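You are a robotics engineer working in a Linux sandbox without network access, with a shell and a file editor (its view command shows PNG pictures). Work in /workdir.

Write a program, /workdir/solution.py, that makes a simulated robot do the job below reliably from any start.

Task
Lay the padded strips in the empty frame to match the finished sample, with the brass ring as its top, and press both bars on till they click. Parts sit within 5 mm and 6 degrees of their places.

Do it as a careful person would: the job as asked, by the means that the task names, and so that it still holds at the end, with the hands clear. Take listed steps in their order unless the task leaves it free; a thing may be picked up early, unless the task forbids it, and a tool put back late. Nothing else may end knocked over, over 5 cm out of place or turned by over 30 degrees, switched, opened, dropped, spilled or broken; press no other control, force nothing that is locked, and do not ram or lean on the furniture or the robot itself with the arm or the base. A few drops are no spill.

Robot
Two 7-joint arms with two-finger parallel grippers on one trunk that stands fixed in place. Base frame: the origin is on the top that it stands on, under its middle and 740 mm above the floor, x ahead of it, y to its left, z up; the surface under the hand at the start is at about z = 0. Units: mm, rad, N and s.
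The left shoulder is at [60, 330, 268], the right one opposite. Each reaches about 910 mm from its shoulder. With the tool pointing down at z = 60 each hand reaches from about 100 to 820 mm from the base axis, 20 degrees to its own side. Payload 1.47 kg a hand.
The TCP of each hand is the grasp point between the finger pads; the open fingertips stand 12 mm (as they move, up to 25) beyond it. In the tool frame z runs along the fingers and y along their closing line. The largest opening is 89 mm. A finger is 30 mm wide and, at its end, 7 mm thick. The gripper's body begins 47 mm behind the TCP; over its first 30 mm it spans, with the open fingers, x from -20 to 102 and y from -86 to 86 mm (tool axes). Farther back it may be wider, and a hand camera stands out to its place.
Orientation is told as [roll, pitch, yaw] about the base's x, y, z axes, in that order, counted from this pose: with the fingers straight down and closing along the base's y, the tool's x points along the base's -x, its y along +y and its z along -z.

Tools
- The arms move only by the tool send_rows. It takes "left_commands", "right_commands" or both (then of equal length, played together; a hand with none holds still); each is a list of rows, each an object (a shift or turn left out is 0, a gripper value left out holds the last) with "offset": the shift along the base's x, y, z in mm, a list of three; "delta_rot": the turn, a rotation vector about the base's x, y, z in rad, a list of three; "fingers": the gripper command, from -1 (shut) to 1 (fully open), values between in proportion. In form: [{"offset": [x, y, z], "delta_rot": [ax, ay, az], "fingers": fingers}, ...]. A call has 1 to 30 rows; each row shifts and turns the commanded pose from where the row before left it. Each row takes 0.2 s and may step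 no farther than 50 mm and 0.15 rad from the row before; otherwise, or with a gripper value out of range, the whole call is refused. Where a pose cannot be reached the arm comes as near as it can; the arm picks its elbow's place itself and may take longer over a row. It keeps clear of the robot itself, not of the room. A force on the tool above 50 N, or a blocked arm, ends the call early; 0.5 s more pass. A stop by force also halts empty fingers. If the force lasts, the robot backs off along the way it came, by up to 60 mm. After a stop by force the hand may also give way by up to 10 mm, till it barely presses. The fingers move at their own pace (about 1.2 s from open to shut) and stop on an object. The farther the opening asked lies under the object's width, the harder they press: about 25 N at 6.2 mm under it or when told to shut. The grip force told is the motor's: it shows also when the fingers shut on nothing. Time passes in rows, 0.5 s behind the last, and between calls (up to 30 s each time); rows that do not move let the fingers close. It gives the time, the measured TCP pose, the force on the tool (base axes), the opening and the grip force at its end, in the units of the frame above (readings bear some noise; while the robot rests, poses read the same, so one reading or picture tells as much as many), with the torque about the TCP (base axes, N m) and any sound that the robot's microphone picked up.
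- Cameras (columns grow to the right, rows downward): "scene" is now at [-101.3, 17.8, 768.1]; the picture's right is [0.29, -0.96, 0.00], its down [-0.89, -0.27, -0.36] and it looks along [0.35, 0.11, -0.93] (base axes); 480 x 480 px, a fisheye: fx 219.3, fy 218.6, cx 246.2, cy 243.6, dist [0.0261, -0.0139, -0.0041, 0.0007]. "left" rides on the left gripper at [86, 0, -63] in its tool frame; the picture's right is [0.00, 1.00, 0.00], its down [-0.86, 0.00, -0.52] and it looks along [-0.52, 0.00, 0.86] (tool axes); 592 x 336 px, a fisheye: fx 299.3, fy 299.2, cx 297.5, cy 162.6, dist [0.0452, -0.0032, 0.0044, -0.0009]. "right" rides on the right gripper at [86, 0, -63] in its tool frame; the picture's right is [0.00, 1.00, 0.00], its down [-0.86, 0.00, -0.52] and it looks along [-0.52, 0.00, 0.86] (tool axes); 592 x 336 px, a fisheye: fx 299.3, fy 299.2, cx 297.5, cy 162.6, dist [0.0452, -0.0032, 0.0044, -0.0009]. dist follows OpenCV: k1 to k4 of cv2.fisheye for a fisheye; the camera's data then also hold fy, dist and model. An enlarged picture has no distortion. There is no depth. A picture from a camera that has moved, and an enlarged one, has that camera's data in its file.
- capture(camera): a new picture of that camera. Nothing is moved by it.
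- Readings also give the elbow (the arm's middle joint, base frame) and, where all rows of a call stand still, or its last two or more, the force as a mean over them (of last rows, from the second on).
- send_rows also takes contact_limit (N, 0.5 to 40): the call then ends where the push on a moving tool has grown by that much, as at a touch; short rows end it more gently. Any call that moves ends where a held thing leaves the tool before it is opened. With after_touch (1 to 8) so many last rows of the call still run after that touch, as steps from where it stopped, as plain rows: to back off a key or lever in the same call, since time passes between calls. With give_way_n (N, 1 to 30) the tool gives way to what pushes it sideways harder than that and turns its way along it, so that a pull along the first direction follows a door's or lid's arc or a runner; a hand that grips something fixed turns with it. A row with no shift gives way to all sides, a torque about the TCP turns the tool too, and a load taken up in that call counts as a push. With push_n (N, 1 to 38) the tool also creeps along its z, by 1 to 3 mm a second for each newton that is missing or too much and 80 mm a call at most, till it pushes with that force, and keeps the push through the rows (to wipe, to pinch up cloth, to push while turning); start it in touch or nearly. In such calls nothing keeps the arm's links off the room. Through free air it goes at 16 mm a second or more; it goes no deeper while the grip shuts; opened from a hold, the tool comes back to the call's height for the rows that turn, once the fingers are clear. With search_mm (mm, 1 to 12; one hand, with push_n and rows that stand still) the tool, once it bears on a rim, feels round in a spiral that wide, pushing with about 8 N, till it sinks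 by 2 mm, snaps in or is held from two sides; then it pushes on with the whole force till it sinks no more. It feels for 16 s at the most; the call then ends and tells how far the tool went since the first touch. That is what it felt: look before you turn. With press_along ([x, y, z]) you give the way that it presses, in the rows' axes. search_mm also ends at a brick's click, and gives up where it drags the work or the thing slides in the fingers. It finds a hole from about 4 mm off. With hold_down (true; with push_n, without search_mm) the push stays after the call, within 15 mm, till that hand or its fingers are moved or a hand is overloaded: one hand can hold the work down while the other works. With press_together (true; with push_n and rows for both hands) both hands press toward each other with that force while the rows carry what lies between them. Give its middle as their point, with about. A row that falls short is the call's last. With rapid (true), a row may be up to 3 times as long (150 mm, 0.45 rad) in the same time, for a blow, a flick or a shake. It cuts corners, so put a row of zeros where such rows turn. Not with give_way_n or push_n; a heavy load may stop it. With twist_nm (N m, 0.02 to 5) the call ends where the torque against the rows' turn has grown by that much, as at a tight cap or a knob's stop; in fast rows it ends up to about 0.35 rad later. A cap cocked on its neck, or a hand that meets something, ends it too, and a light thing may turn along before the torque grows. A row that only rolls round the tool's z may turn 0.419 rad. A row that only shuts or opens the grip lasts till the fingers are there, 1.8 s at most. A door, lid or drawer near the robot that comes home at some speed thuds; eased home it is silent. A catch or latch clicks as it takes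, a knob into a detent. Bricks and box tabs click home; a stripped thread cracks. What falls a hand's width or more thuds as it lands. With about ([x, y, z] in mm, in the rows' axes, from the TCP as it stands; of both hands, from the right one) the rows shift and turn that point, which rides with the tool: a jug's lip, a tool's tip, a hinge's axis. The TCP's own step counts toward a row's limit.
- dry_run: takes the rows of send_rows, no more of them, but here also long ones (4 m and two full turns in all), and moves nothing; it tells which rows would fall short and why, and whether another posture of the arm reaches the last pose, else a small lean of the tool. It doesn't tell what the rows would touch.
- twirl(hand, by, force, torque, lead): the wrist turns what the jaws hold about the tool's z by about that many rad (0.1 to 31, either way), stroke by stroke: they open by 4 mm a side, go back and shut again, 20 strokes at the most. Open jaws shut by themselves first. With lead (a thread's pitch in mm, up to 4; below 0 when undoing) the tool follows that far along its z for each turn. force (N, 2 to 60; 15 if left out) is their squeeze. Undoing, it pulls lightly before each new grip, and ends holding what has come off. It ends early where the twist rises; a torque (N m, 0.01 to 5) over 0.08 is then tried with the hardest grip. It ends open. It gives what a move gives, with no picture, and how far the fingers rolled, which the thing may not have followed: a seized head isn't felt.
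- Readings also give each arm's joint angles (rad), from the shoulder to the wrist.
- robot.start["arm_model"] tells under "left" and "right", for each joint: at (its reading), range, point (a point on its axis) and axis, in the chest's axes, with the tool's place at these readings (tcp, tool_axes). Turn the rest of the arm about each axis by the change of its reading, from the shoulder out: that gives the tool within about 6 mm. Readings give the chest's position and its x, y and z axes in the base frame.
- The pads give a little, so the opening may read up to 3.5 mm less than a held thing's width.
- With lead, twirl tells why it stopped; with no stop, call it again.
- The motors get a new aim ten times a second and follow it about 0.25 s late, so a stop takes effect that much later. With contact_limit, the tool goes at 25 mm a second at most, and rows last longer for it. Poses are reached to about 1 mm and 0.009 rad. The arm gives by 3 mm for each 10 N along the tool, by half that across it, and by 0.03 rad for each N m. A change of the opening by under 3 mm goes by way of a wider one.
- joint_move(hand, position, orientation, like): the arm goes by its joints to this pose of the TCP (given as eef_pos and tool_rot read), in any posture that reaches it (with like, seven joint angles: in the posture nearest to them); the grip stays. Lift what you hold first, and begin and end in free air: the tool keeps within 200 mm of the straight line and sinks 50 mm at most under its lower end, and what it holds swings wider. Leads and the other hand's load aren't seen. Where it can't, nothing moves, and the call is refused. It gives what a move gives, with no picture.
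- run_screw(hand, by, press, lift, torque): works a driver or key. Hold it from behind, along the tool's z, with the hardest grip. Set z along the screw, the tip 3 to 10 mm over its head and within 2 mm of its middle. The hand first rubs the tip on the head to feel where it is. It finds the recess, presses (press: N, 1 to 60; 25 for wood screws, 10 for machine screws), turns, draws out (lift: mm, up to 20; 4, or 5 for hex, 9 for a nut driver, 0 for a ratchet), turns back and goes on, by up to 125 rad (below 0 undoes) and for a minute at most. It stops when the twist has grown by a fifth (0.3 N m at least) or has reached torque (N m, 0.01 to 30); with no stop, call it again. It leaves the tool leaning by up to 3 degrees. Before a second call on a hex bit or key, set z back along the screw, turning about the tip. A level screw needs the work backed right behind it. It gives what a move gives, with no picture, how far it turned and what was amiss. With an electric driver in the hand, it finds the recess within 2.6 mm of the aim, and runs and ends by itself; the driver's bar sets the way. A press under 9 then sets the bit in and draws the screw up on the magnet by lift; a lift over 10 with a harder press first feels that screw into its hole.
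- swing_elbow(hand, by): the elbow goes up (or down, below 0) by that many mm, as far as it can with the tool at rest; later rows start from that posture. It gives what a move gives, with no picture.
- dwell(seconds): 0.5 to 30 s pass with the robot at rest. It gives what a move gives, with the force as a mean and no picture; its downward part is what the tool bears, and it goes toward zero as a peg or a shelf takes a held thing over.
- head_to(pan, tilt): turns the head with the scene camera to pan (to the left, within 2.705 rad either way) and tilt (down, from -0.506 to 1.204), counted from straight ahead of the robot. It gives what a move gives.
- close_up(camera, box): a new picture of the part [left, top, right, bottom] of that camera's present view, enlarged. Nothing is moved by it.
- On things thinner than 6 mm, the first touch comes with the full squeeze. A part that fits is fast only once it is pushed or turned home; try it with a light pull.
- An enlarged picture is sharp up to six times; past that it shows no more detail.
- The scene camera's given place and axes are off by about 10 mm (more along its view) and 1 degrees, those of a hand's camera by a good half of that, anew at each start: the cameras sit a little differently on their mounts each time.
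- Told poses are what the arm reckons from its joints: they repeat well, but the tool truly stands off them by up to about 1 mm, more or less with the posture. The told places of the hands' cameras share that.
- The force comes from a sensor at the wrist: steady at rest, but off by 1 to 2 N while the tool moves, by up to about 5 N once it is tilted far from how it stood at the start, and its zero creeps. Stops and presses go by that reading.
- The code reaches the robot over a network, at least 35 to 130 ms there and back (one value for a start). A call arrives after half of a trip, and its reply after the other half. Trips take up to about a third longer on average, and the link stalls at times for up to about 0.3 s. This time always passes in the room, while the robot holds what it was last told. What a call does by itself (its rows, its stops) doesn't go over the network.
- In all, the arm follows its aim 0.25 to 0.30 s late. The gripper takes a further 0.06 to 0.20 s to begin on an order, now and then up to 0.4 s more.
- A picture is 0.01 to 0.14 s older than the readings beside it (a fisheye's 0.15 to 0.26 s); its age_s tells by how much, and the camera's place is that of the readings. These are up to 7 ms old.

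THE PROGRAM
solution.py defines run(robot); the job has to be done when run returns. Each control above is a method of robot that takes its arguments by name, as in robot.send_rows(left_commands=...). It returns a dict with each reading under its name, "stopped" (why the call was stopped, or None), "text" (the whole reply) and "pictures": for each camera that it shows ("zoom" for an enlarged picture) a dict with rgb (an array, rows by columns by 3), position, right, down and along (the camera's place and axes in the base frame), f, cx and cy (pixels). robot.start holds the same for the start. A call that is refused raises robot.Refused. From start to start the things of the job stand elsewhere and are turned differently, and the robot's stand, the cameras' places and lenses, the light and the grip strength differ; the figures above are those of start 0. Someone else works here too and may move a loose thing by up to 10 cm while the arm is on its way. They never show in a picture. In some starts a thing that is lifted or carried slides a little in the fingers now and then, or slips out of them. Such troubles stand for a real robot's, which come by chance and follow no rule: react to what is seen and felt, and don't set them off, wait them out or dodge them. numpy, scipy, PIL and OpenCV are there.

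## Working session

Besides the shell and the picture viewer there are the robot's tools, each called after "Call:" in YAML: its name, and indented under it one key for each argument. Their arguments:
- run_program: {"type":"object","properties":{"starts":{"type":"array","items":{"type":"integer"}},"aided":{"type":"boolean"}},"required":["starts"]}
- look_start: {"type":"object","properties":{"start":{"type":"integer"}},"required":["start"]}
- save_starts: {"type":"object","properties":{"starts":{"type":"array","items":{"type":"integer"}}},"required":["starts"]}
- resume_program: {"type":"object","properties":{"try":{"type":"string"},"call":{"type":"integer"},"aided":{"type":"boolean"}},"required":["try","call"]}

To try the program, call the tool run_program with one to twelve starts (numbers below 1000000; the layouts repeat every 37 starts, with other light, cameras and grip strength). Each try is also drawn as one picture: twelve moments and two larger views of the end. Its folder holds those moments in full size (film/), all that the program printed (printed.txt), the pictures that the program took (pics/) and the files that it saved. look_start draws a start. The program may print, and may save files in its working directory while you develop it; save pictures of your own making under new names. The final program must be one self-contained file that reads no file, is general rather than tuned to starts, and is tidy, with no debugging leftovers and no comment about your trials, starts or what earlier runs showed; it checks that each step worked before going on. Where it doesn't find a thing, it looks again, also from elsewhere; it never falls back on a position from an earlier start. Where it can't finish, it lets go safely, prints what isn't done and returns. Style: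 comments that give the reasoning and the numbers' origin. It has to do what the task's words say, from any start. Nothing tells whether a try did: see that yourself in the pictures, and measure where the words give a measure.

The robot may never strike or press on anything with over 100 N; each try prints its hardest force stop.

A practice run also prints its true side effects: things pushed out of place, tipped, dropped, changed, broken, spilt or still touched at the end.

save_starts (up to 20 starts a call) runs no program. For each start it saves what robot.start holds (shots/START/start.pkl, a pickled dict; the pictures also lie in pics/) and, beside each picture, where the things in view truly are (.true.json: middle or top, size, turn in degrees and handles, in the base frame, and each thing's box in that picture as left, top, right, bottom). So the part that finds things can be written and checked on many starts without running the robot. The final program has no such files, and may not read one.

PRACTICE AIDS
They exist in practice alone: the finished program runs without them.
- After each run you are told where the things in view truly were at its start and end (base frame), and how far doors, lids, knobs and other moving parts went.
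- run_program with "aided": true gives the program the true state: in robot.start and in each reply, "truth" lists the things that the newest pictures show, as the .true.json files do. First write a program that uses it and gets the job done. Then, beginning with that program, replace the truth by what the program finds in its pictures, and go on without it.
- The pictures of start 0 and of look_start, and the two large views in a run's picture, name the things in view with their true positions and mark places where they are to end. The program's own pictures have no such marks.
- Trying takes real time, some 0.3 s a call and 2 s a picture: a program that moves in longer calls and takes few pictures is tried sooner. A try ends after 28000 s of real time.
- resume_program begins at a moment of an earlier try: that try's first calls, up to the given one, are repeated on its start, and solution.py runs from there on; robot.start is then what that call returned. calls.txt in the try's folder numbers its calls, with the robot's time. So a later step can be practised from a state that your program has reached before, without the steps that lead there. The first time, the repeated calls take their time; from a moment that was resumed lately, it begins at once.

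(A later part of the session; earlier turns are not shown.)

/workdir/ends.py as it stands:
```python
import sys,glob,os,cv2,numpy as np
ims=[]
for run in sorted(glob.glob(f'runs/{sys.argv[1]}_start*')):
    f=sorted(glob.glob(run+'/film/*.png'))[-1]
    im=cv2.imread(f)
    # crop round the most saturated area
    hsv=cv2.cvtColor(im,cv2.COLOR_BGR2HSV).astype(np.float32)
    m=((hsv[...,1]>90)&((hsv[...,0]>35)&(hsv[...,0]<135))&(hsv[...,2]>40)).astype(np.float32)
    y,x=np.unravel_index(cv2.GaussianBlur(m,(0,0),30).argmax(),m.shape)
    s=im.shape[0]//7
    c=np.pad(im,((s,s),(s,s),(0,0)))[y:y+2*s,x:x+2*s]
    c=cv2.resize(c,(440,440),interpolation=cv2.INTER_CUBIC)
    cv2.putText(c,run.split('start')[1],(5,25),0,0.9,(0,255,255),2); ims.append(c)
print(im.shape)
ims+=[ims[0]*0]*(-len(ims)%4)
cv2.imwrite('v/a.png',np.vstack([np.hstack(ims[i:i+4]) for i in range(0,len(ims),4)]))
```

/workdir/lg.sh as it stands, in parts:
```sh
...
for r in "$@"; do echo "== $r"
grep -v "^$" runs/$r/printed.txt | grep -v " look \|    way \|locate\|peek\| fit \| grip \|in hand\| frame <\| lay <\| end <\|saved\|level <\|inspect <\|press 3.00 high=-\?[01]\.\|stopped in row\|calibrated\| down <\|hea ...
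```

Call:
run_program:
  starts: [237,235,239,243,244,245,246,247,248,249,250,251]

```text
start 237: the program ran to its end; ended at 1180 s after 796 calls; force stops 0; side effects: none; picture: runs/048_start237/film.png
truly, at the start (base frame, mm): patchwork frame middle [366.0, 180.0, 11.0], turned -90.0 degrees; long padded strip middle [234.0, 506.0, 17.0], turned -90.0 degrees; short padded strip middle [170.0, 270.0, 9.0], turned -120.0 degrees; short padded strip middle [282.0, 536.0, 17.0], turned -90.0 degrees; short padded strip middle [664.0, 437.0, 9.0], turned -14.0 degrees; long padded strip middle [155.0, 425.0, 9.0], turned 79.0 degrees; short padded strip middle [231.0, 664.0, 9.0], turned -136.0 degrees; short padded strip middle [378.0, 536.0, 17.0], turned -90.0 degrees; long padded strip middle [382.0, 352.0, 17.0], turned 9.0 degrees; short padded strip middle [426.0, 506.0, 17.0], turned -90.0 degrees; padded square middle [157.0, 176.0, 9.0], turned 63.0 degrees; short padded strip middle [189.0, -202.0, 14.0], turned -30.0 degrees; long padded strip middle [147.0, 72.0, 9.0], turned -118.0 degrees; long padded strip middle [385.0, -64.0, 17.0], turned -91.0 degrees; short padded strip middle [353.0, -208.0, 17.0], turned 122.0 degrees; long padded strip middle [254.0, -72.0, 17.0], turned -71.0 degrees
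truly, at the end (base frame, mm): patchwork frame middle [366.0, 178.0, 11.0], turned -91.0 degrees; long padded strip middle [436.0, 178.0, 15.0], turned -91.0 degrees; short padded strip middle [349.0, 112.0, 15.0], turned 180.0 degrees; short padded strip middle [340.0, 224.0, 15.0], turned 179.0 degrees; long padded strip middle [264.0, 169.0, 15.0], turned -91.0 degrees; short padded strip middle [341.0, 204.0, 15.0], turned -1.0 degrees; short padded strip middle [341.0, 244.0, 15.0], turned -1.0 degrees; long padded strip middle [304.0, 168.0, 15.0], turned -91.0 degrees; short padded strip middle [349.0, 92.0, 15.0], turned 179.0 degrees; padded square middle [350.0, 179.0, 15.0], turned -1.0 degrees; short padded strip middle [341.0, 264.0, 15.0], turned -1.0 degrees; long padded strip middle [324.0, 168.0, 15.0], turned -91.0 degrees; long padded strip middle [415.0, 177.0, 15.0], turned -91.0 degrees; short padded strip middle [349.0, 131.0, 15.0], turned 180.0 degrees; long padded strip middle [284.0, 169.0, 15.0], turned -91.0 degrees; long padded strip middle [396.0, 177.0, 15.0], turned -91.0 degrees

start 235: the program ran to its end; ended at 1006 s after 678 calls; force stops 0; side effects: none; picture: runs/048_start235/film.png
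truly, at the start (base frame, mm): patchwork frame middle [353.0, -275.0, 11.0], turned -89.0 degrees; long padded strip middle [237.0, 95.0, 17.0], turned -101.0 degrees; short padded strip middle [177.0, 57.0, 9.0], turned 72.0 degrees; short padded strip middle [293.0, 82.0, 17.0], turned -90.0 degrees; short padded strip middle [293.0, -52.0, 17.0], turned -90.0 degrees; long padded strip middle [335.0, -36.0, 17.0], turned 86.0 degrees; short padded strip middle [139.0, -194.0, 9.0], turned -109.0 degrees; short padded strip middle [389.0, 82.0, 17.0], turned -90.0 degrees; long padded strip middle [389.0, -62.0, 17.0], turned -90.0 degrees; short padded strip middle [561.0, 5.0, 9.0], turned 88.0 degrees; padded square middle [439.0, 154.0, 17.0], turned 59.0 degrees; short padded strip middle [270.0, -603.0, 17.0], turned 0.0 degrees; long padded strip middle [274.0, -718.0, 15.0], turned 123.0 degrees; long padded strip middle [393.0, -589.0, 17.0], turned 93.0 degrees; short padded strip middle [146.0, -464.0, 9.0], turned -159.0 degrees; long padded strip middle [117.0, -587.0, 9.0], turned 78.0 degrees
truly, at the end (base frame, mm): patchwork frame middle [353.0, -275.0, 11.0], turned -89.0 degrees; long padded strip middle [423.0, -274.0, 15.0], turned -90.0 degrees; short padded strip middle [337.0, -302.0, 15.0], turned 1.0 degrees; short padded strip middle [337.0, -342.0, 15.0], turned -179.0 degrees; short padded strip middle [326.0, -230.0, 15.0], turned -179.0 degrees; long padded strip middle [251.0, -287.0, 15.0], turned 91.0 degrees; short padded strip middle [326.0, -251.0, 15.0], turned -179.0 degrees; short padded strip middle [326.0, -210.0, 15.0], turned -180.0 degrees; long padded strip middle [290.0, -286.0, 15.0], turned -90.0 degrees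; short padded strip middle [337.0, -362.0, 15.0], turned 1.0 degrees; padded square middle [337.0, -277.0, 15.0], turned 90.0 degrees; short padded strip middle [326.0, -189.0, 15.0], turned -179.0 degrees; long padded strip middle [311.0, -287.0, 15.0], turned -89.0 degrees; long padded strip middle [402.0, -275.0, 15.0], turned 91.0 degrees; short padded strip middle [336.0, -322.0, 15.0], turned -179.0 degrees; long padded strip middle [271.0, -287.0, 15.0], turned -89.0 degrees

start 239: the program ran to its end; ended at 1049 s after 707 calls; force stops 0; side effects: none; picture: runs/048_start239/film.png
truly, at the start (base frame, mm): patchwork frame middle [367.0, -170.0, 11.0], turned -90.0 degrees; long padded strip middle [247.0, 206.0, 17.0], turned 92.0 degrees; short padded strip middle [433.0, 124.0, 17.0], turned 164.0 degrees; short padded strip middle [161.0, 145.0, 9.0], turned 172.0 degrees; short padded strip middle [139.0, -74.0, 9.0], turned 65.0 degrees; long padded strip middle [323.0, 242.0, 17.0], turned 91.0 degrees; short padded strip middle [142.0, 95.0, 9.0], turned 13.0 degrees; short padded strip middle [389.0, 182.0, 17.0], turned -90.0 degrees; long padded strip middle [437.0, -45.0, 10.0], turned -178.0 degrees; short padded strip middle [597.0, 96.0, 9.0], turned -121.0 degrees; padded square middle [436.0, 188.0, 17.0], turned -8.0 degrees; short padded strip middle [245.0, -418.0, 17.0], turned -90.0 degrees; long padded strip middle [186.0, -232.0, 9.0], turned 179.0 degrees; long padded strip middle [237.0, -661.0, 9.0], turned 22.0 degrees; short padded strip middle [293.0, -552.0, 17.0], turned -90.0 degrees; long padded strip middle [618.0, -369.0, 9.0], turned 113.0 degrees
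truly, at the end (base frame, mm): patchwork frame middle [367.0, -171.0, 11.0], turned -90.0 degrees; long padded strip middle [436.0, -171.0, 15.0], turned 90.0 degrees; short padded strip middle [351.0, -198.0, 15.0], turned -179.0 degrees; short padded strip middle [351.0, -238.0, 15.0], turned -180.0 degrees; short padded strip middle [340.0, -126.0, 15.0], turned 0.0 degrees; long padded strip middle [264.0, -182.0, 15.0], turned 90.0 degrees; short padded strip middle [339.0, -146.0, 15.0], turned 0.0 degrees; short padded strip middle [340.0, -106.0, 15.0], turned 180.0 degrees; long padded strip middle [304.0, -182.0, 15.0], turned 90.0 degrees; short padded strip middle [350.0, -258.0, 15.0], turned -180.0 degrees; padded square middle [350.0, -172.0, 15.0], turned 0.0 degrees; short padded strip middle [341.0, -85.0, 15.0], turned -180.0 degrees; long padded strip middle [324.0, -182.0, 15.0], turned -90.0 degrees; long padded strip middle [416.0, -172.0, 15.0], turned 90.0 degrees; short padded strip middle [351.0, -218.0, 15.0], turned 0.0 degrees; long padded strip middle [284.0, -182.0, 15.0], turned 90.0 degrees

start 243: the program ran to its end; ended at 1187 s after 819 calls; force stops 0; side effects: none; picture: runs/048_start243/film.png
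truly, at the start (base frame, mm): patchwork frame middle [374.0, -265.0, 11.0], turned -93.0 degrees; long padded strip middle [245.0, 52.0, 17.0], turned -90.0 degrees; short padded strip middle [162.0, -309.0, 9.0], turned -24.0 degrees; short padded strip middle [289.0, -19.0, 17.0], turned -88.0 degrees; short padded strip middle [442.0, 3.0, 17.0], turned -110.0 degrees; long padded strip middle [154.0, 29.0, 9.0], turned 63.0 degrees; short padded strip middle [240.0, -90.0, 17.0], turned 98.0 degrees; short padded strip middle [326.0, -39.0, 17.0], turned 91.0 degrees; long padded strip middle [154.0, -147.0, 9.0], turned 129.0 degrees; short padded strip middle [418.0, 150.0, 17.0], turned -70.0 degrees; padded square middle [341.0, 121.0, 17.0], turned 130.0 degrees; short padded strip middle [367.0, -464.0, 17.0], turned -176.0 degrees; long padded strip middle [257.0, -772.0, 9.0], turned -59.0 degrees; long padded strip middle [109.0, -568.0, 9.0], turned -140.0 degrees; short padded strip middle [152.0, -420.0, 9.0], turned 156.0 degrees; long padded strip middle [571.0, -468.0, 13.0], turned 176.0 degrees
truly, at the end (base frame, mm): patchwork frame middle [329.0, -279.0, 11.0], turned -93.0 degrees; long padded strip middle [400.0, -283.0, 15.0], turned -93.0 degrees; short padded strip middle [312.0, -304.0, 15.0], turned -3.0 degrees; short padded strip middle [310.0, -345.0, 15.0], turned 177.0 degrees; short padded strip middle [307.0, -232.0, 15.0], turned -3.0 degrees; long padded strip middle [227.0, -283.0, 15.0], turned 87.0 degrees; short padded strip middle [305.0, -251.0, 15.0], turned -3.0 degrees; short padded strip middle [308.0, -212.0, 15.0], turned -3.0 degrees; long padded strip middle [267.0, -286.0, 15.0], turned -93.0 degrees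; short padded strip middle [309.0, -364.0, 15.0], turned 177.0 degrees; padded square middle [313.0, -278.0, 15.0], turned 87.0 degrees; short padded strip middle [309.0, -192.0, 15.0], turned -3.0 degrees; long padded strip middle [287.0, -287.0, 15.0], turned 86.0 degrees; long padded strip middle [380.0, -282.0, 15.0], turned -94.0 degrees; short padded strip middle [311.0, -325.0, 15.0], turned -3.0 degrees; long padded strip middle [248.0, -285.0, 15.0], turned -93.0 degrees

start 244: the program ran to its end; ended at 904 s after 639 calls; force stops 0; side effects: none; picture: runs/048_start244/film.png
truly, at the start (base frame, mm): patchwork frame middle [359.0, -170.0, 11.0], turned -87.0 degrees; long padded strip middle [245.0, 152.0, 17.0], turned -90.0 degrees; short padded strip middle [314.0, 74.0, 17.0], turned 66.0 degrees; short padded strip middle [321.0, 169.0, 17.0], turned -120.0 degrees; short padded strip middle [140.0, -73.0, 9.0], turned -40.0 degrees; long padded strip middle [138.0, 128.0, 9.0], turned 44.0 degrees; short padded strip middle [300.0, 3.0, 17.0], turned -25.0 degrees; short padded strip middle [389.0, 182.0, 17.0], turned -90.0 degrees; long padded strip middle [559.0, 27.0, 9.0], turned -116.0 degrees; short padded strip middle [437.0, 152.0, 17.0], turned -90.0 degrees; padded square middle [654.0, 81.0, 9.0], turned -62.0 degrees; short padded strip middle [165.0, -433.0, 15.0], turned 3.0 degrees; long padded strip middle [263.0, -365.0, 17.0], turned 32.0 degrees; long padded strip middle [360.0, -604.0, 17.0], turned 76.0 degrees; short padded strip middle [370.0, -334.0, 17.0], turned 2.0 degrees; long padded strip middle [167.0, -205.0, 9.0], turned 86.0 degrees
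truly, at the end (base frame, mm): patchwork frame middle [358.0, -173.0, 11.0], turned -86.0 degrees; long padded strip middle [428.0, -168.0, 15.0], turned -86.0 degrees; short padded strip middle [346.0, -241.0, 15.0], turned -176.0 degrees; short padded strip middle [328.0, -130.0, 15.0], turned 4.0 degrees; long padded strip middle [257.0, -191.0, 15.0], turned 94.0 degrees; short padded strip middle [329.0, -150.0, 15.0], turned 4.0 degrees; short padded strip middle [327.0, -110.0, 15.0], turned 4.0 degrees; long padded strip middle [296.0, -188.0, 15.0], turned -86.0 degrees; short padded strip middle [348.0, -260.0, 15.0], turned -176.0 degrees; padded square middle [342.0, -174.0, 15.0], turned -86.0 degrees; short padded strip middle [326.0, -89.0, 15.0], turned 4.0 degrees; long padded strip middle [316.0, -187.0, 15.0], turned -86.0 degrees; long padded strip middle [408.0, -170.0, 15.0], turned 94.0 degrees; short padded strip middle [345.0, -221.0, 15.0], turned 4.0 degrees; long padded strip middle [276.0, -189.0, 15.0], turned 94.0 degrees; long padded strip middle [387.0, -172.0, 15.0], turned -86.0 degrees

start 245: the program ran to its end; ended at 1232 s after 832 calls; force stops 0; side effects: none; picture: runs/048_start245/film.png
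truly, at the start (base frame, mm): patchwork frame middle [369.0, 244.0, 11.0], turned -94.0 degrees; long padded strip middle [246.0, 569.0, 17.0], turned -90.0 degrees; short padded strip middle [152.0, 309.0, 9.0], turned -174.0 degrees; short padded strip middle [193.0, 651.0, 9.0], turned 80.0 degrees; short padded strip middle [105.0, 234.0, 9.0], turned 7.0 degrees; long padded strip middle [307.0, 685.0, 17.0], turned -90.0 degrees; short padded strip middle [160.0, 109.0, 9.0], turned 30.0 degrees; short padded strip middle [140.0, 488.0, 9.0], turned 124.0 degrees; long padded strip middle [370.0, 477.0, 17.0], turned -108.0 degrees; short padded strip middle [522.0, 568.0, 14.0], turned -99.0 degrees; padded square middle [438.0, 673.0, 17.0], turned 88.0 degrees; short padded strip middle [104.0, -83.0, 9.0], turned 89.0 degrees; long padded strip middle [285.0, -269.0, 9.0], turned 160.0 degrees; long padded strip middle [387.0, -75.0, 17.0], turned 91.0 degrees; short padded strip middle [539.0, -115.0, 10.0], turned 70.0 degrees; long padded strip middle [306.0, 34.0, 17.0], turned -55.0 degrees
truly, at the end (base frame, mm): patchwork frame middle [368.0, 241.0, 11.0], turned -93.0 degrees; long padded strip middle [439.0, 238.0, 15.0], turned -93.0 degrees; short padded strip middle [351.0, 215.0, 15.0], turned 177.0 degrees; short padded strip middle [349.0, 175.0, 15.0], turned -3.0 degrees; short padded strip middle [344.0, 288.0, 15.0], turned -3.0 degrees; long padded strip middle [266.0, 236.0, 15.0], turned 87.0 degrees; short padded strip middle [343.0, 268.0, 15.0], turned -3.0 degrees; short padded strip middle [346.0, 308.0, 15.0], turned -3.0 degrees; long padded strip middle [305.0, 233.0, 15.0], turned -93.0 degrees; short padded strip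 middle [347.0, 156.0, 15.0], turned 177.0 degrees; padded square middle [352.0, 241.0, 15.0], turned -3.0 degrees; short padded strip middle [346.0, 329.0, 15.0], turned 177.0 degrees; long padded strip middle [326.0, 232.0, 15.0], turned -93.0 degrees; long padded strip middle [418.0, 238.0, 15.0], turned 87.0 degrees; short padded strip middle [349.0, 195.0, 15.0], turned 177.0 degrees; long padded strip middle [285.0, 235.0, 15.0], turned -93.0 degrees

start 246: the program ran to its end; ended at 947 s after 668 calls; force stops 0; side effects: none; picture: runs/048_start246/film.png
truly, at the start (base frame, mm): patchwork frame middle [378.0, 124.0, 11.0], turned -88.0 degrees; long padded strip middle [245.0, 452.0, 17.0], turned -90.0 degrees; short padded strip middle [71.0, 225.0, 9.0], turned 133.0 degrees; short padded strip middle [113.0, 461.0, 9.0], turned 86.0 degrees; short padded strip middle [293.0, 319.0, 17.0], turned 107.0 degrees; long padded strip middle [341.0, 462.0, 17.0], turned -90.0 degrees; short padded strip middle [387.0, 308.0, 17.0], turned 78.0 degrees; short padded strip middle [389.0, 482.0, 17.0], turned -90.0 degrees; long padded strip middle [152.0, 160.0, 9.0], turned 49.0 degrees; short padded strip middle [574.0, 409.0, 9.0], turned 85.0 degrees; padded square middle [440.0, 503.0, 17.0], turned -92.0 degrees; short padded strip middle [199.0, -42.0, 9.0], turned 98.0 degrees; long padded strip middle [148.0, -92.0, 9.0], turned -88.0 degrees; long padded strip middle [293.0, -108.0, 17.0], turned -90.0 degrees; short padded strip middle [206.0, -274.0, 14.0], turned 3.0 degrees; long padded strip middle [341.0, -88.0, 17.0], turned -90.0 degrees
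truly, at the end (base frame, mm): patchwork frame middle [378.0, 123.0, 11.0], turned -88.0 degrees; long padded strip middle [448.0, 126.0, 15.0], turned -88.0 degrees; short padded strip middle [364.0, 55.0, 15.0], turned 2.0 degrees; short padded strip middle [350.0, 167.0, 15.0], turned 3.0 degrees; long padded strip middle [276.0, 108.0, 15.0], turned -88.0 degrees; short padded strip middle [349.0, 147.0, 15.0], turned 2.0 degrees; short padded strip middle [349.0, 187.0, 15.0], turned -178.0 degrees; long padded strip middle [315.0, 109.0, 15.0], turned -88.0 degrees; short padded strip middle [365.0, 35.0, 15.0], turned 2.0 degrees; padded square middle [362.0, 120.0, 15.0], turned -178.0 degrees; short padded strip middle [348.0, 207.0, 15.0], turned -178.0 degrees; long padded strip middle [336.0, 110.0, 15.0], turned -88.0 degrees; long padded strip middle [427.0, 124.0, 15.0], turned -88.0 degrees; short padded strip middle [362.0, 75.0, 15.0], turned 2.0 degrees; long padded strip middle [296.0, 109.0, 15.0], turned -88.0 degrees; long padded strip middle [408.0, 124.0, 15.0], turned 92.0 degrees

start 247: the program ran to its end; ended at 1251 s after 831 calls; force stops 0; side effects: none; picture: runs/048_start247/film.png
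truly, at the start (base frame, mm): patchwork frame middle [316.0, 180.0, 11.0], turned -90.0 degrees; long padded strip middle [195.0, 502.0, 17.0], turned -90.0 degrees; short padded strip middle [337.0, 531.0, 17.0], turned 2.0 degrees; short padded strip middle [243.0, 532.0, 17.0], turned -90.0 degrees; short padded strip middle [382.0, 358.0, 17.0], turned 103.0 degrees; long padded strip middle [72.0, 508.0, 9.0], turned -89.0 degrees; short padded strip middle [149.0, 275.0, 9.0], turned 12.0 degrees; short padded strip middle [395.0, 518.0, 17.0], turned -84.0 degrees; long padded strip middle [97.0, 205.0, 9.0], turned 8.0 degrees; short padded strip middle [568.0, 439.0, 9.0], turned 91.0 degrees; padded square middle [288.0, 465.0, 17.0], turned 118.0 degrees; short padded strip middle [91.0, 54.0, 9.0], turned 106.0 degrees; long padded strip middle [280.0, -7.0, 17.0], turned 3.0 degrees; long padded strip middle [192.0, -102.0, 17.0], turned 178.0 degrees; short padded strip middle [286.0, -165.0, 17.0], turned 20.0 degrees; long padded strip middle [351.0, -237.0, 17.0], turned 8.0 degrees
truly, at the end (base frame, mm): patchwork frame middle [316.0, 180.0, 11.0], turned -90.0 degrees; long padded strip middle [387.0, 180.0, 15.0], turned -90.0 degrees; short padded strip middle [300.0, 152.0, 15.0], turned 0.0 degrees; short padded strip middle [300.0, 113.0, 15.0], turned -180.0 degrees; short padded strip middle [289.0, 225.0, 15.0], turned 0.0 degrees; long padded strip middle [214.0, 169.0, 15.0], turned -90.0 degrees; short padded strip middle [290.0, 205.0, 15.0], turned 1.0 degrees; short padded strip middle [290.0, 245.0, 15.0], turned -180.0 degrees; long padded strip middle [254.0, 168.0, 15.0], turned 90.0 degrees; short padded strip middle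 [300.0, 93.0, 15.0], turned 0.0 degrees; padded square middle [300.0, 179.0, 15.0], turned 90.0 degrees; short padded strip middle [290.0, 265.0, 15.0], turned 0.0 degrees; long padded strip middle [274.0, 168.0, 15.0], turned 90.0 degrees; long padded strip middle [366.0, 179.0, 15.0], turned -90.0 degrees; short padded strip middle [299.0, 132.0, 15.0], turned 0.0 degrees; long padded strip middle [234.0, 169.0, 15.0], turned 90.0 degrees

start 248: the program ran to its end; ended at 921 s after 648 calls; force stops 0; side effects: none; picture: runs/048_start248/film.png
truly, at the start (base frame, mm): patchwork frame middle [367.0, 130.0, 11.0], turned -90.0 degrees; long padded strip middle [211.0, 471.0, 9.0], turned 98.0 degrees; short padded strip middle [85.0, 418.0, 9.0], turned -55.0 degrees; short padded strip middle [328.0, 347.0, 17.0], turned 83.0 degrees; short padded strip middle [184.0, 227.0, 9.0], turned -129.0 degrees; long padded strip middle [372.0, 475.0, 17.0], turned -91.0 degrees; short padded strip middle [196.0, 93.0, 9.0], turned -149.0 degrees; short padded strip middle [447.0, 568.0, 17.0], turned 112.0 degrees; long padded strip middle [447.0, 471.0, 17.0], turned 177.0 degrees; short padded strip middle [655.0, 364.0, 9.0], turned 68.0 degrees; padded square middle [513.0, 281.0, 16.0], turned 73.0 degrees; short padded strip middle [273.0, -91.0, 17.0], turned 96.0 degrees; long padded strip middle [133.0, -167.0, 9.0], turned -172.0 degrees; long padded strip middle [530.0, -158.0, 15.0], turned -74.0 degrees; short padded strip middle [323.0, -381.0, 9.0], turned 119.0 degrees; long padded strip middle [345.0, -95.0, 17.0], turned -87.0 degrees
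truly, at the end (base frame, mm): patchwork frame middle [366.0, 129.0, 11.0], turned -90.0 degrees; long padded strip middle [437.0, 130.0, 15.0], turned 90.0 degrees; short padded strip middle [350.0, 62.0, 15.0], turned 0.0 degrees; short padded strip middle [339.0, 174.0, 15.0], turned -180.0 degrees; long padded strip middle [264.0, 118.0, 15.0], turned -90.0 degrees; short padded strip middle [339.0, 154.0, 15.0], turned -179.0 degrees; short padded strip middle [340.0, 195.0, 15.0], turned 0.0 degrees; long padded strip middle [303.0, 118.0, 15.0], turned 90.0 degrees; short padded strip middle [350.0, 43.0, 15.0], turned 0.0 degrees; padded square middle [350.0, 128.0, 15.0], turned -179.0 degrees; short padded strip middle [339.0, 215.0, 15.0], turned -179.0 degrees; long padded strip middle [323.0, 118.0, 15.0], turned -89.0 degrees; long padded strip middle [415.0, 129.0, 15.0], turned -90.0 degrees; short padded strip middle [349.0, 82.0, 15.0], turned -180.0 degrees; long padded strip middle [283.0, 118.0, 15.0], turned -90.0 degrees; long padded strip middle [396.0, 129.0, 15.0], turned -90.0 degrees

start 249: the program ran to its end; ended at 992 s after 670 calls; force stops 0; side effects: none; picture: runs/048_start249/film.png
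truly, at the start (base frame, mm): patchwork frame middle [378.0, -277.0, 11.0], turned -94.0 degrees; long padded strip middle [245.0, 52.0, 17.0], turned -90.0 degrees; short padded strip middle [124.0, 67.0, 9.0], turned -55.0 degrees; short padded strip middle [293.0, 82.0, 17.0], turned -90.0 degrees; short padded strip middle [592.0, -116.0, 9.0], turned -165.0 degrees; long padded strip middle [349.0, 157.0, 17.0], turned 88.0 degrees; short padded strip middle [181.0, -314.0, 9.0], turned 11.0 degrees; short padded strip middle [389.0, 82.0, 17.0], turned -90.0 degrees; long padded strip middle [460.0, 114.0, 17.0], turned -85.0 degrees; short padded strip middle [97.0, -129.0, 9.0], turned 23.0 degrees; padded square middle [465.0, -76.0, 17.0], turned 1.0 degrees; short padded strip middle [175.0, -559.0, 14.0], turned 163.0 degrees; long padded strip middle [268.0, -688.0, 17.0], turned 57.0 degrees; long padded strip middle [293.0, -508.0, 17.0], turned -90.0 degrees; short padded strip middle [150.0, -661.0, 9.0], turned -91.0 degrees; long padded strip middle [424.0, -574.0, 17.0], turned 89.0 degrees
truly, at the end (base frame, mm): patchwork frame middle [378.0, -278.0, 11.0], turned -94.0 degrees; long padded strip middle [448.0, -283.0, 15.0], turned -94.0 degrees; short padded strip middle [360.0, -304.0, 15.0], turned 176.0 degrees; short padded strip middle [357.0, -344.0, 15.0], turned 176.0 degrees; short padded strip middle [355.0, -231.0, 15.0], turned 176.0 degrees; long padded strip middle [275.0, -281.0, 15.0], turned 86.0 degrees; short padded strip middle [353.0, -250.0, 15.0], turned 176.0 degrees; short padded strip middle [356.0, -211.0, 15.0], turned 176.0 degrees; long padded strip middle [315.0, -284.0, 15.0], turned -94.0 degrees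; short padded strip middle [356.0, -363.0, 15.0], turned 176.0 degrees; padded square middle [362.0, -277.0, 15.0], turned -4.0 degrees; short padded strip middle [358.0, -190.0, 15.0], turned 176.0 degrees; long padded strip middle [335.0, -286.0, 15.0], turned 86.0 degrees; long padded strip middle [427.0, -282.0, 15.0], turned -94.0 degrees; short padded strip middle [359.0, -324.0, 15.0], turned -4.0 degrees; long padded strip middle [295.0, -282.0, 15.0], turned -94.0 degrees

start 250: the program ran to its end; ended at 956 s after 648 calls; force stops 0; side effects: none; picture: runs/048_start250/film.png
truly, at the start (base frame, mm): patchwork frame middle [367.0, -170.0, 11.0], turned -90.0 degrees; long padded strip middle [245.0, 152.0, 17.0], turned -90.0 degrees; short padded strip middle [426.0, 200.0, 17.0], turned 175.0 degrees; short padded strip middle [341.0, 252.0, 17.0], turned -174.0 degrees; short padded strip middle [299.0, 4.0, 17.0], turned 69.0 degrees; long padded strip middle [68.0, 141.0, 9.0], turned -126.0 degrees; short padded strip middle [170.0, 58.0, 9.0], turned 22.0 degrees; short padded strip middle [402.0, 110.0, 17.0], turned 144.0 degrees; long padded strip middle [411.0, 4.0, 17.0], turned 96.0 degrees; short padded strip middle [616.0, 129.0, 9.0], turned -54.0 degrees; padded square middle [582.0, -17.0, 9.0], turned -100.0 degrees; short padded strip middle [138.0, -153.0, 9.0], turned 58.0 degrees; long padded strip middle [182.0, -633.0, 9.0], turned -45.0 degrees; long padded strip middle [165.0, -357.0, 9.0], turned 67.0 degrees; short padded strip middle [301.0, -547.0, 17.0], turned -93.0 degrees; long padded strip middle [315.0, -368.0, 17.0], turned -149.0 degrees
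truly, at the end (base frame, mm): patchwork frame middle [366.0, -170.0, 11.0], turned -90.0 degrees; long padded strip middle [437.0, -169.0, 15.0], turned -90.0 degrees; short padded strip middle [350.0, -237.0, 15.0], turned -180.0 degrees; short padded strip middle [340.0, -125.0, 15.0], turned 0.0 degrees; long padded strip middle [264.0, -181.0, 15.0], turned 90.0 degrees; short padded strip middle [340.0, -144.0, 15.0], turned 0.0 degrees; short padded strip middle [339.0, -105.0, 15.0], turned -180.0 degrees; long padded strip middle [303.0, -181.0, 15.0], turned 90.0 degrees; short padded strip middle [350.0, -256.0, 15.0], turned -180.0 degrees; padded square middle [350.0, -170.0, 15.0], turned 0.0 degrees; short padded strip middle [339.0, -85.0, 15.0], turned 0.0 degrees; long padded strip middle [324.0, -180.0, 15.0], turned 90.0 degrees; long padded strip middle [415.0, -170.0, 15.0], turned -90.0 degrees; short padded strip middle [350.0, -217.0, 15.0], turned 0.0 degrees; long padded strip middle [284.0, -180.0, 15.0], turned -90.0 degrees; long padded strip middle [396.0, -170.0, 15.0], turned -90.0 degrees

start 251: the program ran to its end; ended at 952 s after 669 calls; force stops 0; side effects: none; picture: runs/048_start251/film.png
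truly, at the start (base frame, mm): patchwork frame middle [359.0, -155.0, 11.0], turned -90.0 degrees; long padded strip middle [245.0, 152.0, 17.0], turned -90.0 degrees; short padded strip middle [189.0, -56.0, 9.0], turned -174.0 degrees; short padded strip middle [255.0, 311.0, 9.0], turned -15.0 degrees; short padded strip middle [150.0, 25.0, 9.0], turned -13.0 degrees; long padded strip middle [341.0, 162.0, 17.0], turned -90.0 degrees; short padded strip middle [175.0, 109.0, 9.0], turned -140.0 degrees; short padded strip middle [426.0, 132.0, 17.0], turned 72.0 degrees; long padded strip middle [110.0, 160.0, 9.0], turned 98.0 degrees; short padded strip middle [615.0, 61.0, 9.0], turned 98.0 degrees; padded square middle [559.0, -33.0, 9.0], turned 76.0 degrees; short padded strip middle [93.0, -532.0, 9.0], turned -154.0 degrees; long padded strip middle [445.0, -553.0, 17.0], turned -9.0 degrees; long padded strip middle [235.0, -411.0, 17.0], turned 39.0 degrees; short padded strip middle [389.0, -337.0, 17.0], turned -12.0 degrees; long padded strip middle [533.0, -489.0, 14.0], turned 74.0 degrees
truly, at the end (base frame, mm): patchwork frame middle [359.0, -155.0, 11.0], turned -90.0 degrees; long padded strip middle [429.0, -154.0, 15.0], turned -90.0 degrees; short padded strip middle [342.0, -183.0, 15.0], turned -180.0 degrees; short padded strip middle [343.0, -222.0, 15.0], turned 0.0 degrees; short padded strip middle [333.0, -110.0, 15.0], turned 0.0 degrees; long padded strip middle [257.0, -166.0, 15.0], turned -90.0 degrees; short padded strip middle [332.0, -129.0, 15.0], turned -180.0 degrees; short padded strip middle [333.0, -90.0, 15.0], turned 0.0 degrees; long padded strip middle [296.0, -166.0, 15.0], turned 90.0 degrees; short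 padded strip middle [343.0, -242.0, 15.0], turned 0.0 degrees; padded square middle [343.0, -156.0, 15.0], turned 0.0 degrees; short padded strip middle [333.0, -69.0, 15.0], turned 0.0 degrees; long padded strip middle [316.0, -166.0, 15.0], turned 90.0 degrees; long padded strip middle [409.0, -156.0, 15.0], turned 90.0 degrees; short padded strip middle [344.0, -202.0, 15.0], turned 0.0 degrees; long padded strip middle [277.0, -166.0, 15.0], turned 90.0 degrees
```

```bash
cd /workdir; for r in runs/048_start*; do n=$(basename $r); echo "== $n"; grep -E "TROUBLE|END|no click" $r/printed.txt | cut -c1-170; grep -A9 "tight=True" $r/printed.txt | grep -E " end <|press" | sed -E 's/<[^|]*\|[^ ]* ([^ ]*) [^>]*>/p=\1/; s/want=\[[^]]*\]//; s/turn=.*//; s/force=.*//' | awk '{$1="";$2="";printf "%s;",$0}'; echo; done; python3 ends.py 048
```

```text
== 048_start235
 165 #117 TROUBLE the right arm fell short: None
1006 #678 END real=1160.81
  end p=0.098 more=0 felt=0.50;  end p=0.099 more=0.70 felt=1.90;  press 3.00 high=-0.20;  end p=0.093 more=0 felt=0.10;  end p=0.085 more=0.70 felt=0.20;  end p=0.085 more=1.40 felt=0.10;  press 3.00 high=-0.10;
== 048_start237
 110 #82 TROUBLE what was taken for the white piece of 172 mm is the white piece of 152 mm
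 127 #92 TROUBLE the views of the white piece of 172 mm don't agree
 171 #116 TROUBLE the white piece of 172 mm met something above the table
 213 #143 TROUBLE the left arm fell short: stopped in row 8 (left hand): the held thing left the tool; the commanded pose is now the measured one
 353 #226 TROUBLE the white piece of 152 mm isn't where it seemed to be
 418 #271 TROUBLE the pink piece of 132 mm slipped out of the fingers
 540 #359 TROUBLE the views of the cream piece of 72 mm don't agree
 784 #527 TROUBLE the left arm was stopped: stopped (left hand): the held thing left the tool; the commanded pose is now the measured one
1180 #796 END real=1404.91
  end p=0.091 more=0 felt=0.41;  end p=0.087 more=0.70 felt=1.30;  press 3.00 high=-0.20;  end p=0.093 more=0 felt=-0.10;  end p=0.089 more=0.70 felt=1.80;  press 3.00 high=0.00;
== 048_start239
 311 #206 TROUBLE the fingers shut to 18.1 mm on the cream piece of 92 mm
1049 #707 END real=1228.44
  end p=0.089 more=0 felt=-0.00;  end p=0.089 more=0.70 felt=0.70;  end p=0.087 more=1.40 felt=1.30;  press 3.00 high=-0.50;  end p=0.082 more=0 felt=0.80;  end p=0.082 more=0.70 felt=0.60;  end p=0.084 more=1.40 felt=3.80;  press 3.00 high=-0.20;
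== 048_start243
1187 #819 END real=1397.39
  end p=0.094 more=0 felt=0.02;  end p=0.094 more=0.70 felt=0.27;  end p=0.094 more=1.40 felt=0.20;  press 3.00 high=0.10;  end p=-0.075 more=0 felt=-0.01;  end p=-0.073 more=0.70 felt=0.93;  press 3.00 high=-0.20;
== 048_start244
 904 #639 END real=1048.92
  end p=0.095 more=0 felt=3.30;  press 3.00 high=-0.10;  end p=-0.081 more=0 felt=-0.10;  end p=-0.081 more=0.70 felt=0.21;  end p=-0.075 more=1.40 felt=1.37;  press 3.00 high=0.00;
== 048_start245
 104 #77 TROUBLE the fingers didn't get down beside the white piece of 172 mm
 114 #84 TROUBLE the white piece of 172 mm isn't where it seemed to be
 136 #99 TROUBLE the white piece of 172 mm isn't where it seemed to be
 229 #157 TROUBLE the right arm fell short: None
 437 #301 TROUBLE the fingers shut to 17.8 mm on the cream piece of 72 mm
 684 #466 TROUBLE the right arm was stopped: stopped (right hand): the held thing left the tool; the commanded pose is now the measured one
 703 #479 TROUBLE the fingers shut to 17.8 mm on the green piece of 52 mm
1232 #832 END real=1415.15
  end p=0.091 more=0 felt=1.24;  press 3.00 high=0.00;  end p=-0.077 more=0 felt=1.52;  press 3.00 high=0.00;
== 048_start246
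 841 #597 TROUBLE the fingers shut to 0.0 mm on a bar
 947 #668 END real=1127.10
  end p=0.094 more=0 felt=-0.00;  end p=0.094 more=0.70 felt=0.10;  end p=0.098 more=1.40 felt=2.50;  press 3.00 high=-0.10;  end p=0.088 more=0 felt=0.00;  end p=0.087 more=0.70 felt=0.00;  end p=0.089 more=1.40 felt=1.33;  press 3.00 high=-0.50;
== 048_start247
 110 #81 TROUBLE the white piece of 172 mm is nowhere to be seen
 146 #103 TROUBLE the white piece of 172 mm is nowhere to be seen
 191 #129 TROUBLE the white piece of 172 mm is nowhere to be seen
 225 #152 TROUBLE the white piece of 172 mm isn't where it seemed to be
 262 #173 TROUBLE the white piece of 172 mm is nowhere to be seen
 292 #194 TROUBLE the white piece of 172 mm is nowhere to be seen
1251 #831 END real=1465.71
  end p=0.091 more=0 felt=0.10;  end p=0.095 more=0.70 felt=3.21;  press 3.00 high=-0.20;  end p=0.082 more=0 felt=-0.30;  end p=0.082 more=0.70 felt=0.90;  press 3.00 high=0.00;
== 048_start248
 144 #107 TROUBLE the fingers shut to 0.0 mm on the white piece of 152 mm
 921 #648 END real=1068.98
  end p=0.098 more=0 felt=0.00;  end p=0.094 more=0.70 felt=2.40;  press 3.00 high=0.00;  end p=-0.077 more=0 felt=-0.60;  end p=-0.079 more=0.70 felt=1.60;  press 3.00 high=0.10;
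== 048_start249
 325 #213 TROUBLE the views of the cream piece of 92 mm don't agree
 992 #670 END real=1156.96
  end p=0.087 more=0 felt=0.33;  end p=0.091 more=0.70 felt=0.10;  end p=0.096 more=1.40 felt=3.15;  press 3.00 high=-0.10;  end p=-0.073 more=0 felt=-0.11;  end p=-0.082 more=0.70 felt=0.00;  end p=-0.070 more=1.40 felt=1.48;  press 3.00 high=-0.20;
== 048_start250
  92 #67 TROUBLE what was taken for the white piece of 172 mm is the white piece of 152 mm
 245 #164 TROUBLE the views of the pink piece of 112 mm don't agree
 956 #648 END real=1106.54
  end p=0.087 more=0 felt=0.50;  end p=0.094 more=0.70 felt=2.50;  press 3.00 high=-0.10;  end p=-0.075 more=0 felt=-0.08;  end p=-0.075 more=0.70 felt=1.62;  press 3.00 high=-0.20;
== 048_start251
 952 #669 END real=1127.15
  end p=0.099 more=0 felt=-0.10;  end p=0.091 more=0.70 felt=0.30;  end p=0.102 more=1.40 felt=2.60;  press 3.00 high=0.10;  end p=0.091 more=0 felt=-0.10;  end p=0.091 more=0.70 felt=-0.40;  end p=0.091 more=1.40 felt=0.20;  press 3.00 high=0.40;
(400, 640, 3)
```

View /workdir/v/a.png

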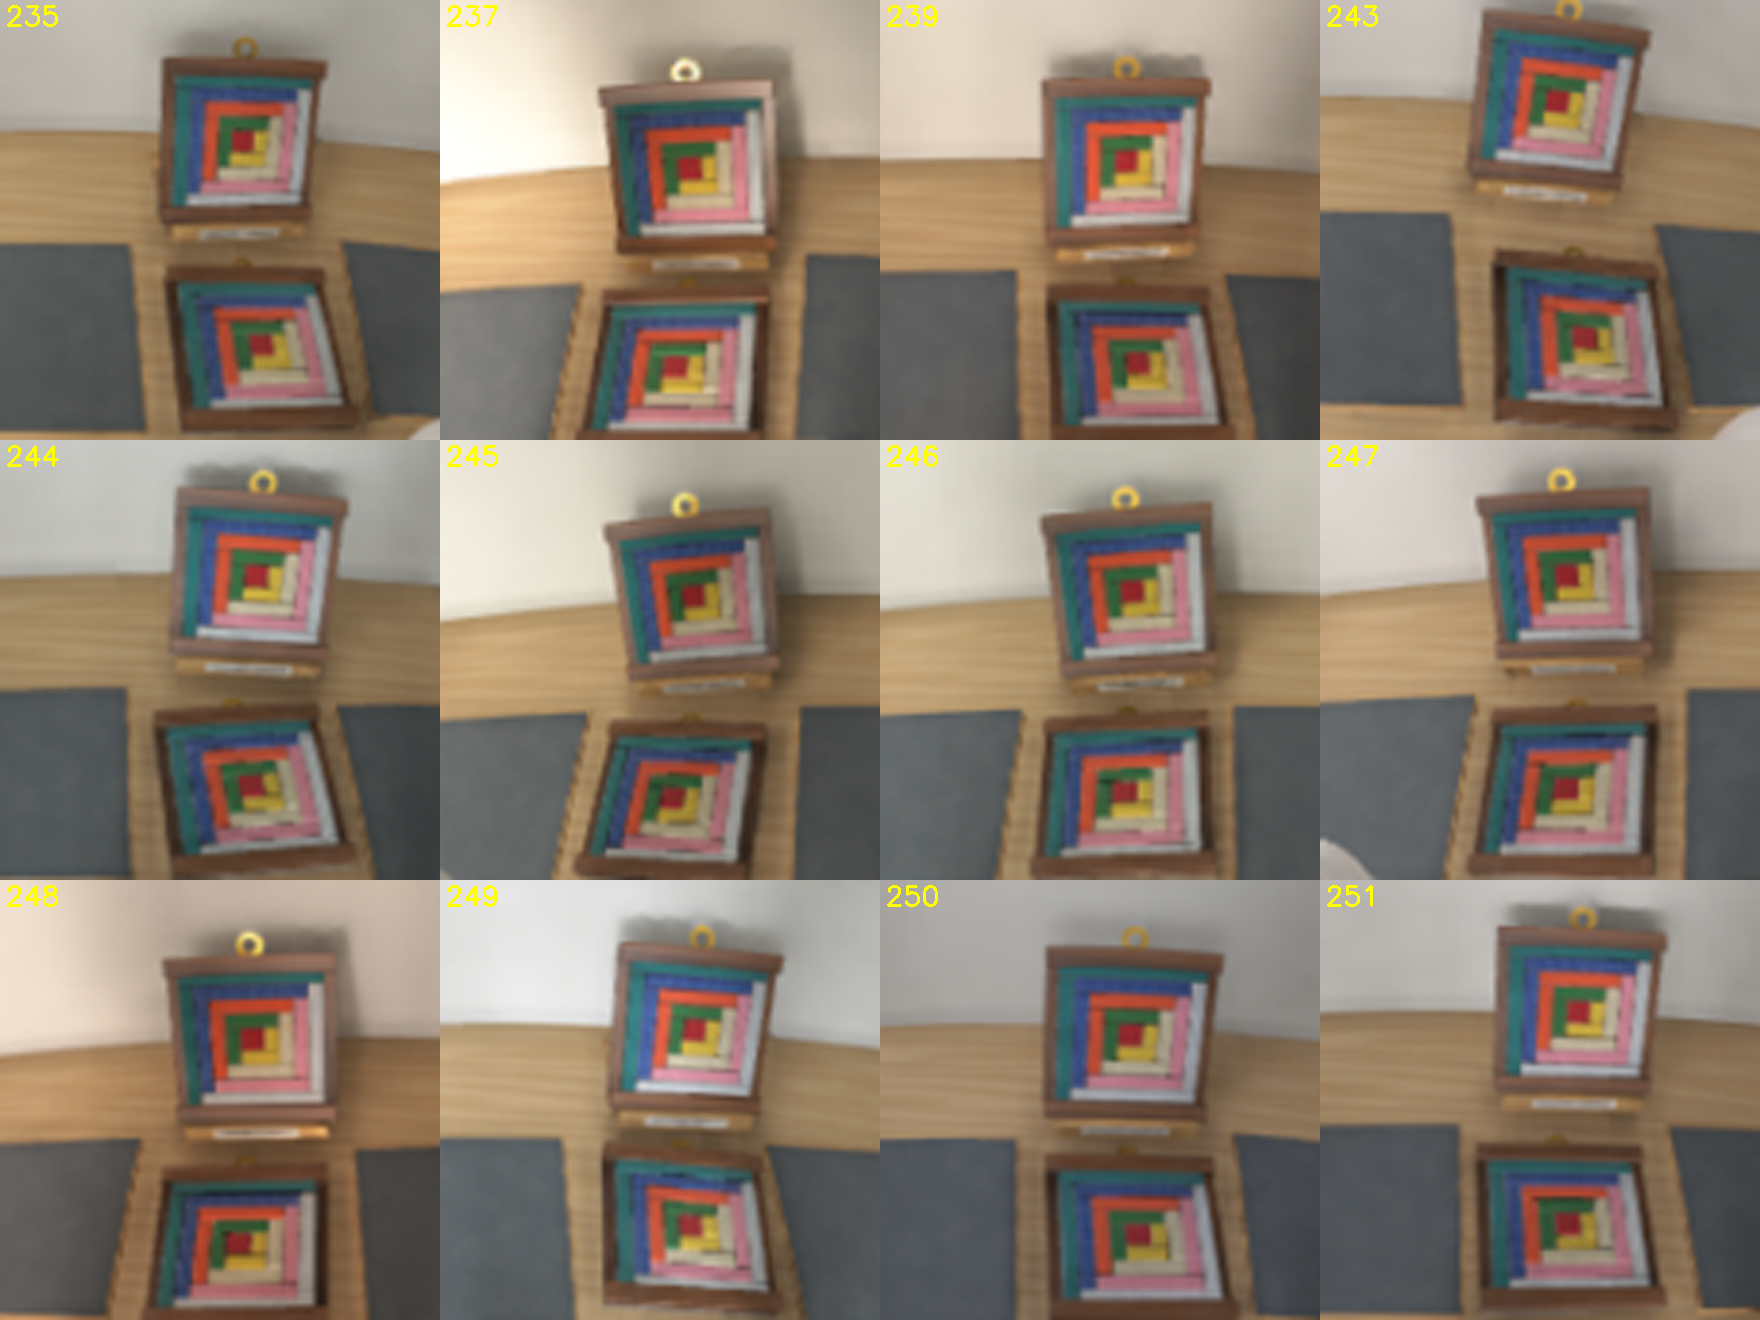

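```bash
cd /workdir && grep -E " frame <|push|shift|shove" runs/048_start243/printed.txt | cut -c1-150 | head -40; echo; ./c.sh 048_start247 60 215 210 | head -70; sed -n '/def shift_frame/,/def free_table/p' src/e_job.py
```

```text
 122 #94 frame <314.4 -276.2 0.0|0.000 0.000 -1.626>
 170 #127 frame <313.9 -276.1 0.0|0.000 0.000 -1.622>
 245 #172 frame <314.2 -276.8 0.0|0.000 0.000 -1.624>
 289 #203 frame <314.0 -276.4 0.0|0.000 0.000 -1.621>
 336 #235 frame <314.3 -277.3 0.0|0.000 0.000 -1.625>
 421 #291 frame <313.8 -276.6 0.0|0.000 0.000 -1.621>
 679 #446 frame <314.1 -277.3 0.0|0.000 0.000 -1.626>
 748 #491 frame <313.8 -276.5 0.0|0.000 0.000 -1.621>
 783 #518 frame <314.3 -276.5 0.0|0.000 0.000 -1.620>
 818 #543 frame <313.8 -276.2 0.0|0.000 0.000 -1.620>
 852 #568 frame <313.7 -276.7 0.0|0.000 0.000 -1.618>
 889 #594 frame <313.9 -276.4 0.0|0.000 0.000 -1.621>
 923 #619 frame <313.8 -276.7 0.0|0.000 0.000 -1.620>
 957 #644 frame <314.0 -276.5 0.0|0.000 0.000 -1.621>
 992 #669 frame <313.8 -276.4 0.0|0.000 0.000 -1.619>
1027 #694 frame <313.7 -276.3 0.0|0.000 0.000 -1.621>
1074 #733 frame <313.8 -276.4 0.0|0.000 0.000 -1.619>
1116 #768 frame <314.6 -277.1 0.0|0.000 0.000 -1.624>
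1157 #796 frame <314.6 -277.6 0.0|0.000 0.000 -1.630>

 110 #81 TROUBLE white 172 mm is nowhere to be seen
 146 #103 TROUBLE white 172 mm is nowhere to be seen
 191 #129 TROUBLE white 172 mm is nowhere to be seen
 210 #141 look right z=115.00 slant=0.50 side=0.00 across=0.50
 213 #143 refused <329.3 -67.3 360.3|0.004 -0.004 -2.712> <259.3 125.1 1099.8|0.952 -0.373 1.025> q=[10 0.1 -0.3 16.5 0 14.8 14] to=[8 -1 0 6 0 5 11.2]
 222 #149 locate white 172 mm ('<268.8 -166.9 13.0|0.000 0.000 0.334>', '112.45', '0.35', np.int64(1))
 222 #149 look right z=250.00 slant=0.50 side=-0.45 across=0.50
 225 #152 locate white 172 mm ('<250.5 -173.7 13.0|0.000 0.000 0.343>', '143.35', '0.29', np.int64(1))
 225 #152 TROUBLE white 172 mm isn't where it seemed to be
 262 #173 TROUBLE white 172 mm is nowhere to be seen
 292 #194 TROUBLE white 172 mm is nowhere to be seen
 332 #215 look left z=115.00 slant=0.50 side=0.45 across=0.50
    def shift_frame(self):
        """Pushes the frame away from a shoulder where someone has moved it too near to work in."""
        self.look_at_frame()
        note("frame", self.frame)
        if self.placers(self.left_over()[0]):
            return
        supposed, pushes = copy.copy(self), []
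        for way in (Y, X, -X):
            for far in range(5, 101, 5):
                supposed.frame = self.frame @ Pose(way * far)
                if all(supposed.placers(part) for part in self.left_over()):
                    # Outward if it can be, as trays stand close by at its sides; but it
                    # should stay within 50 mm of its place.
                    cost = far / 5 - 20 * self.frame.R[0] @ way + 25 * (far > 40)
                    # Drawn by the inside of its leading rail or bar, it runs straighter than
                    # pushed from behind. The fingertips stay above the felt and the trays.
                    ahead = way * INNER + Z * (TRAY + 1.5)
                    if way[1] and self.parts[-2].done:
                        ahead = way * (PEG_ACROSS - BAR[1] / 2) + Z * (TOP + 2)
                    pushes += [(ahead, way * (far + 6), cost),
                               (Z * (TRAY + 1.5) - way * OUTER, way * (far + 6), cost + 5)]
                    break
        if not pushes:
            raise Trouble("no hand reaches into the frame")
        # It slides at about 2 N.
        self.frame = self.frame.shifted(self.push(None, self.frame, pushes, 6, 7.0))

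    def free_table(self, points):
```

```bash
cd /workdir && ls runs/048_start247/pics | grep png | sed -n 20,85p | tr '\n' ' '; python3 - <<'E'
import glob,os,cv2,numpy as np,json
ims=[]
for f in sorted(glob.glob('/workdir/runs/048_start247/pics/*.png')):
    n=int(os.path.basename(f).split('_')[0])
    if 75<=n<=250 and 'zoom' not in f and 'scene' not in f:
        im=cv2.resize(cv2.imread(f),None,fx=0.66,fy=0.66,interpolation=cv2.INTER_AREA)
        cv2.putText(im,os.path.basename(f)[:-4],(5,20),0,0.7,(0,0,255),2); ims.append(im)
ims=ims[:35]
ims+=[ims[0]*0]*(-len(ims)%5)
cv2.imwrite('/workdir/v/a.png',np.vstack([np.hstack(ims[i:i+5]) for i in range(0,len(ims),5)]))
E
```

```text
068_zoom.png 069_zoom.png 070_zoom.png 071_zoom.png 072_zoom.png 073_zoom.png 075_zoom.png 076_zoom.png 081_left.png 085_left.png 089_left.png 092_left.png 097_left.png 101_zoom.png 102_zoom.png 103_zoom.png 108_left.png 112_left.png 117_left.png 120_left.png 124_left.png 127_zoom.png 128_zoom.png 129_zoom.png 134_right.png 139_right.png 142_right.png 147_right.png 154_left.png 158_zoom.png 159_zoom.png 160_zoom.png 164_left.png 168_left.png 177_right.png 180_right.png 183_zoom.png 184_zoom.png 185_zoom.png 190_left.png 193_left.png 197_left.png 200_left.png 203_left.png 207_zoom.png 208_zoom.png 209_zoom.png 213_right.png 217_right.png 220_right.png 223_right.png 226_right.png 230_zoom.png 231_zoom.png 232_zoom.png 236_right.png 240_right.png 243_right.png 250_left.png 253_left.png 256_left.png 276_right.png 280_right.png 290_right.png 293_right.png 309_left.png 
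```

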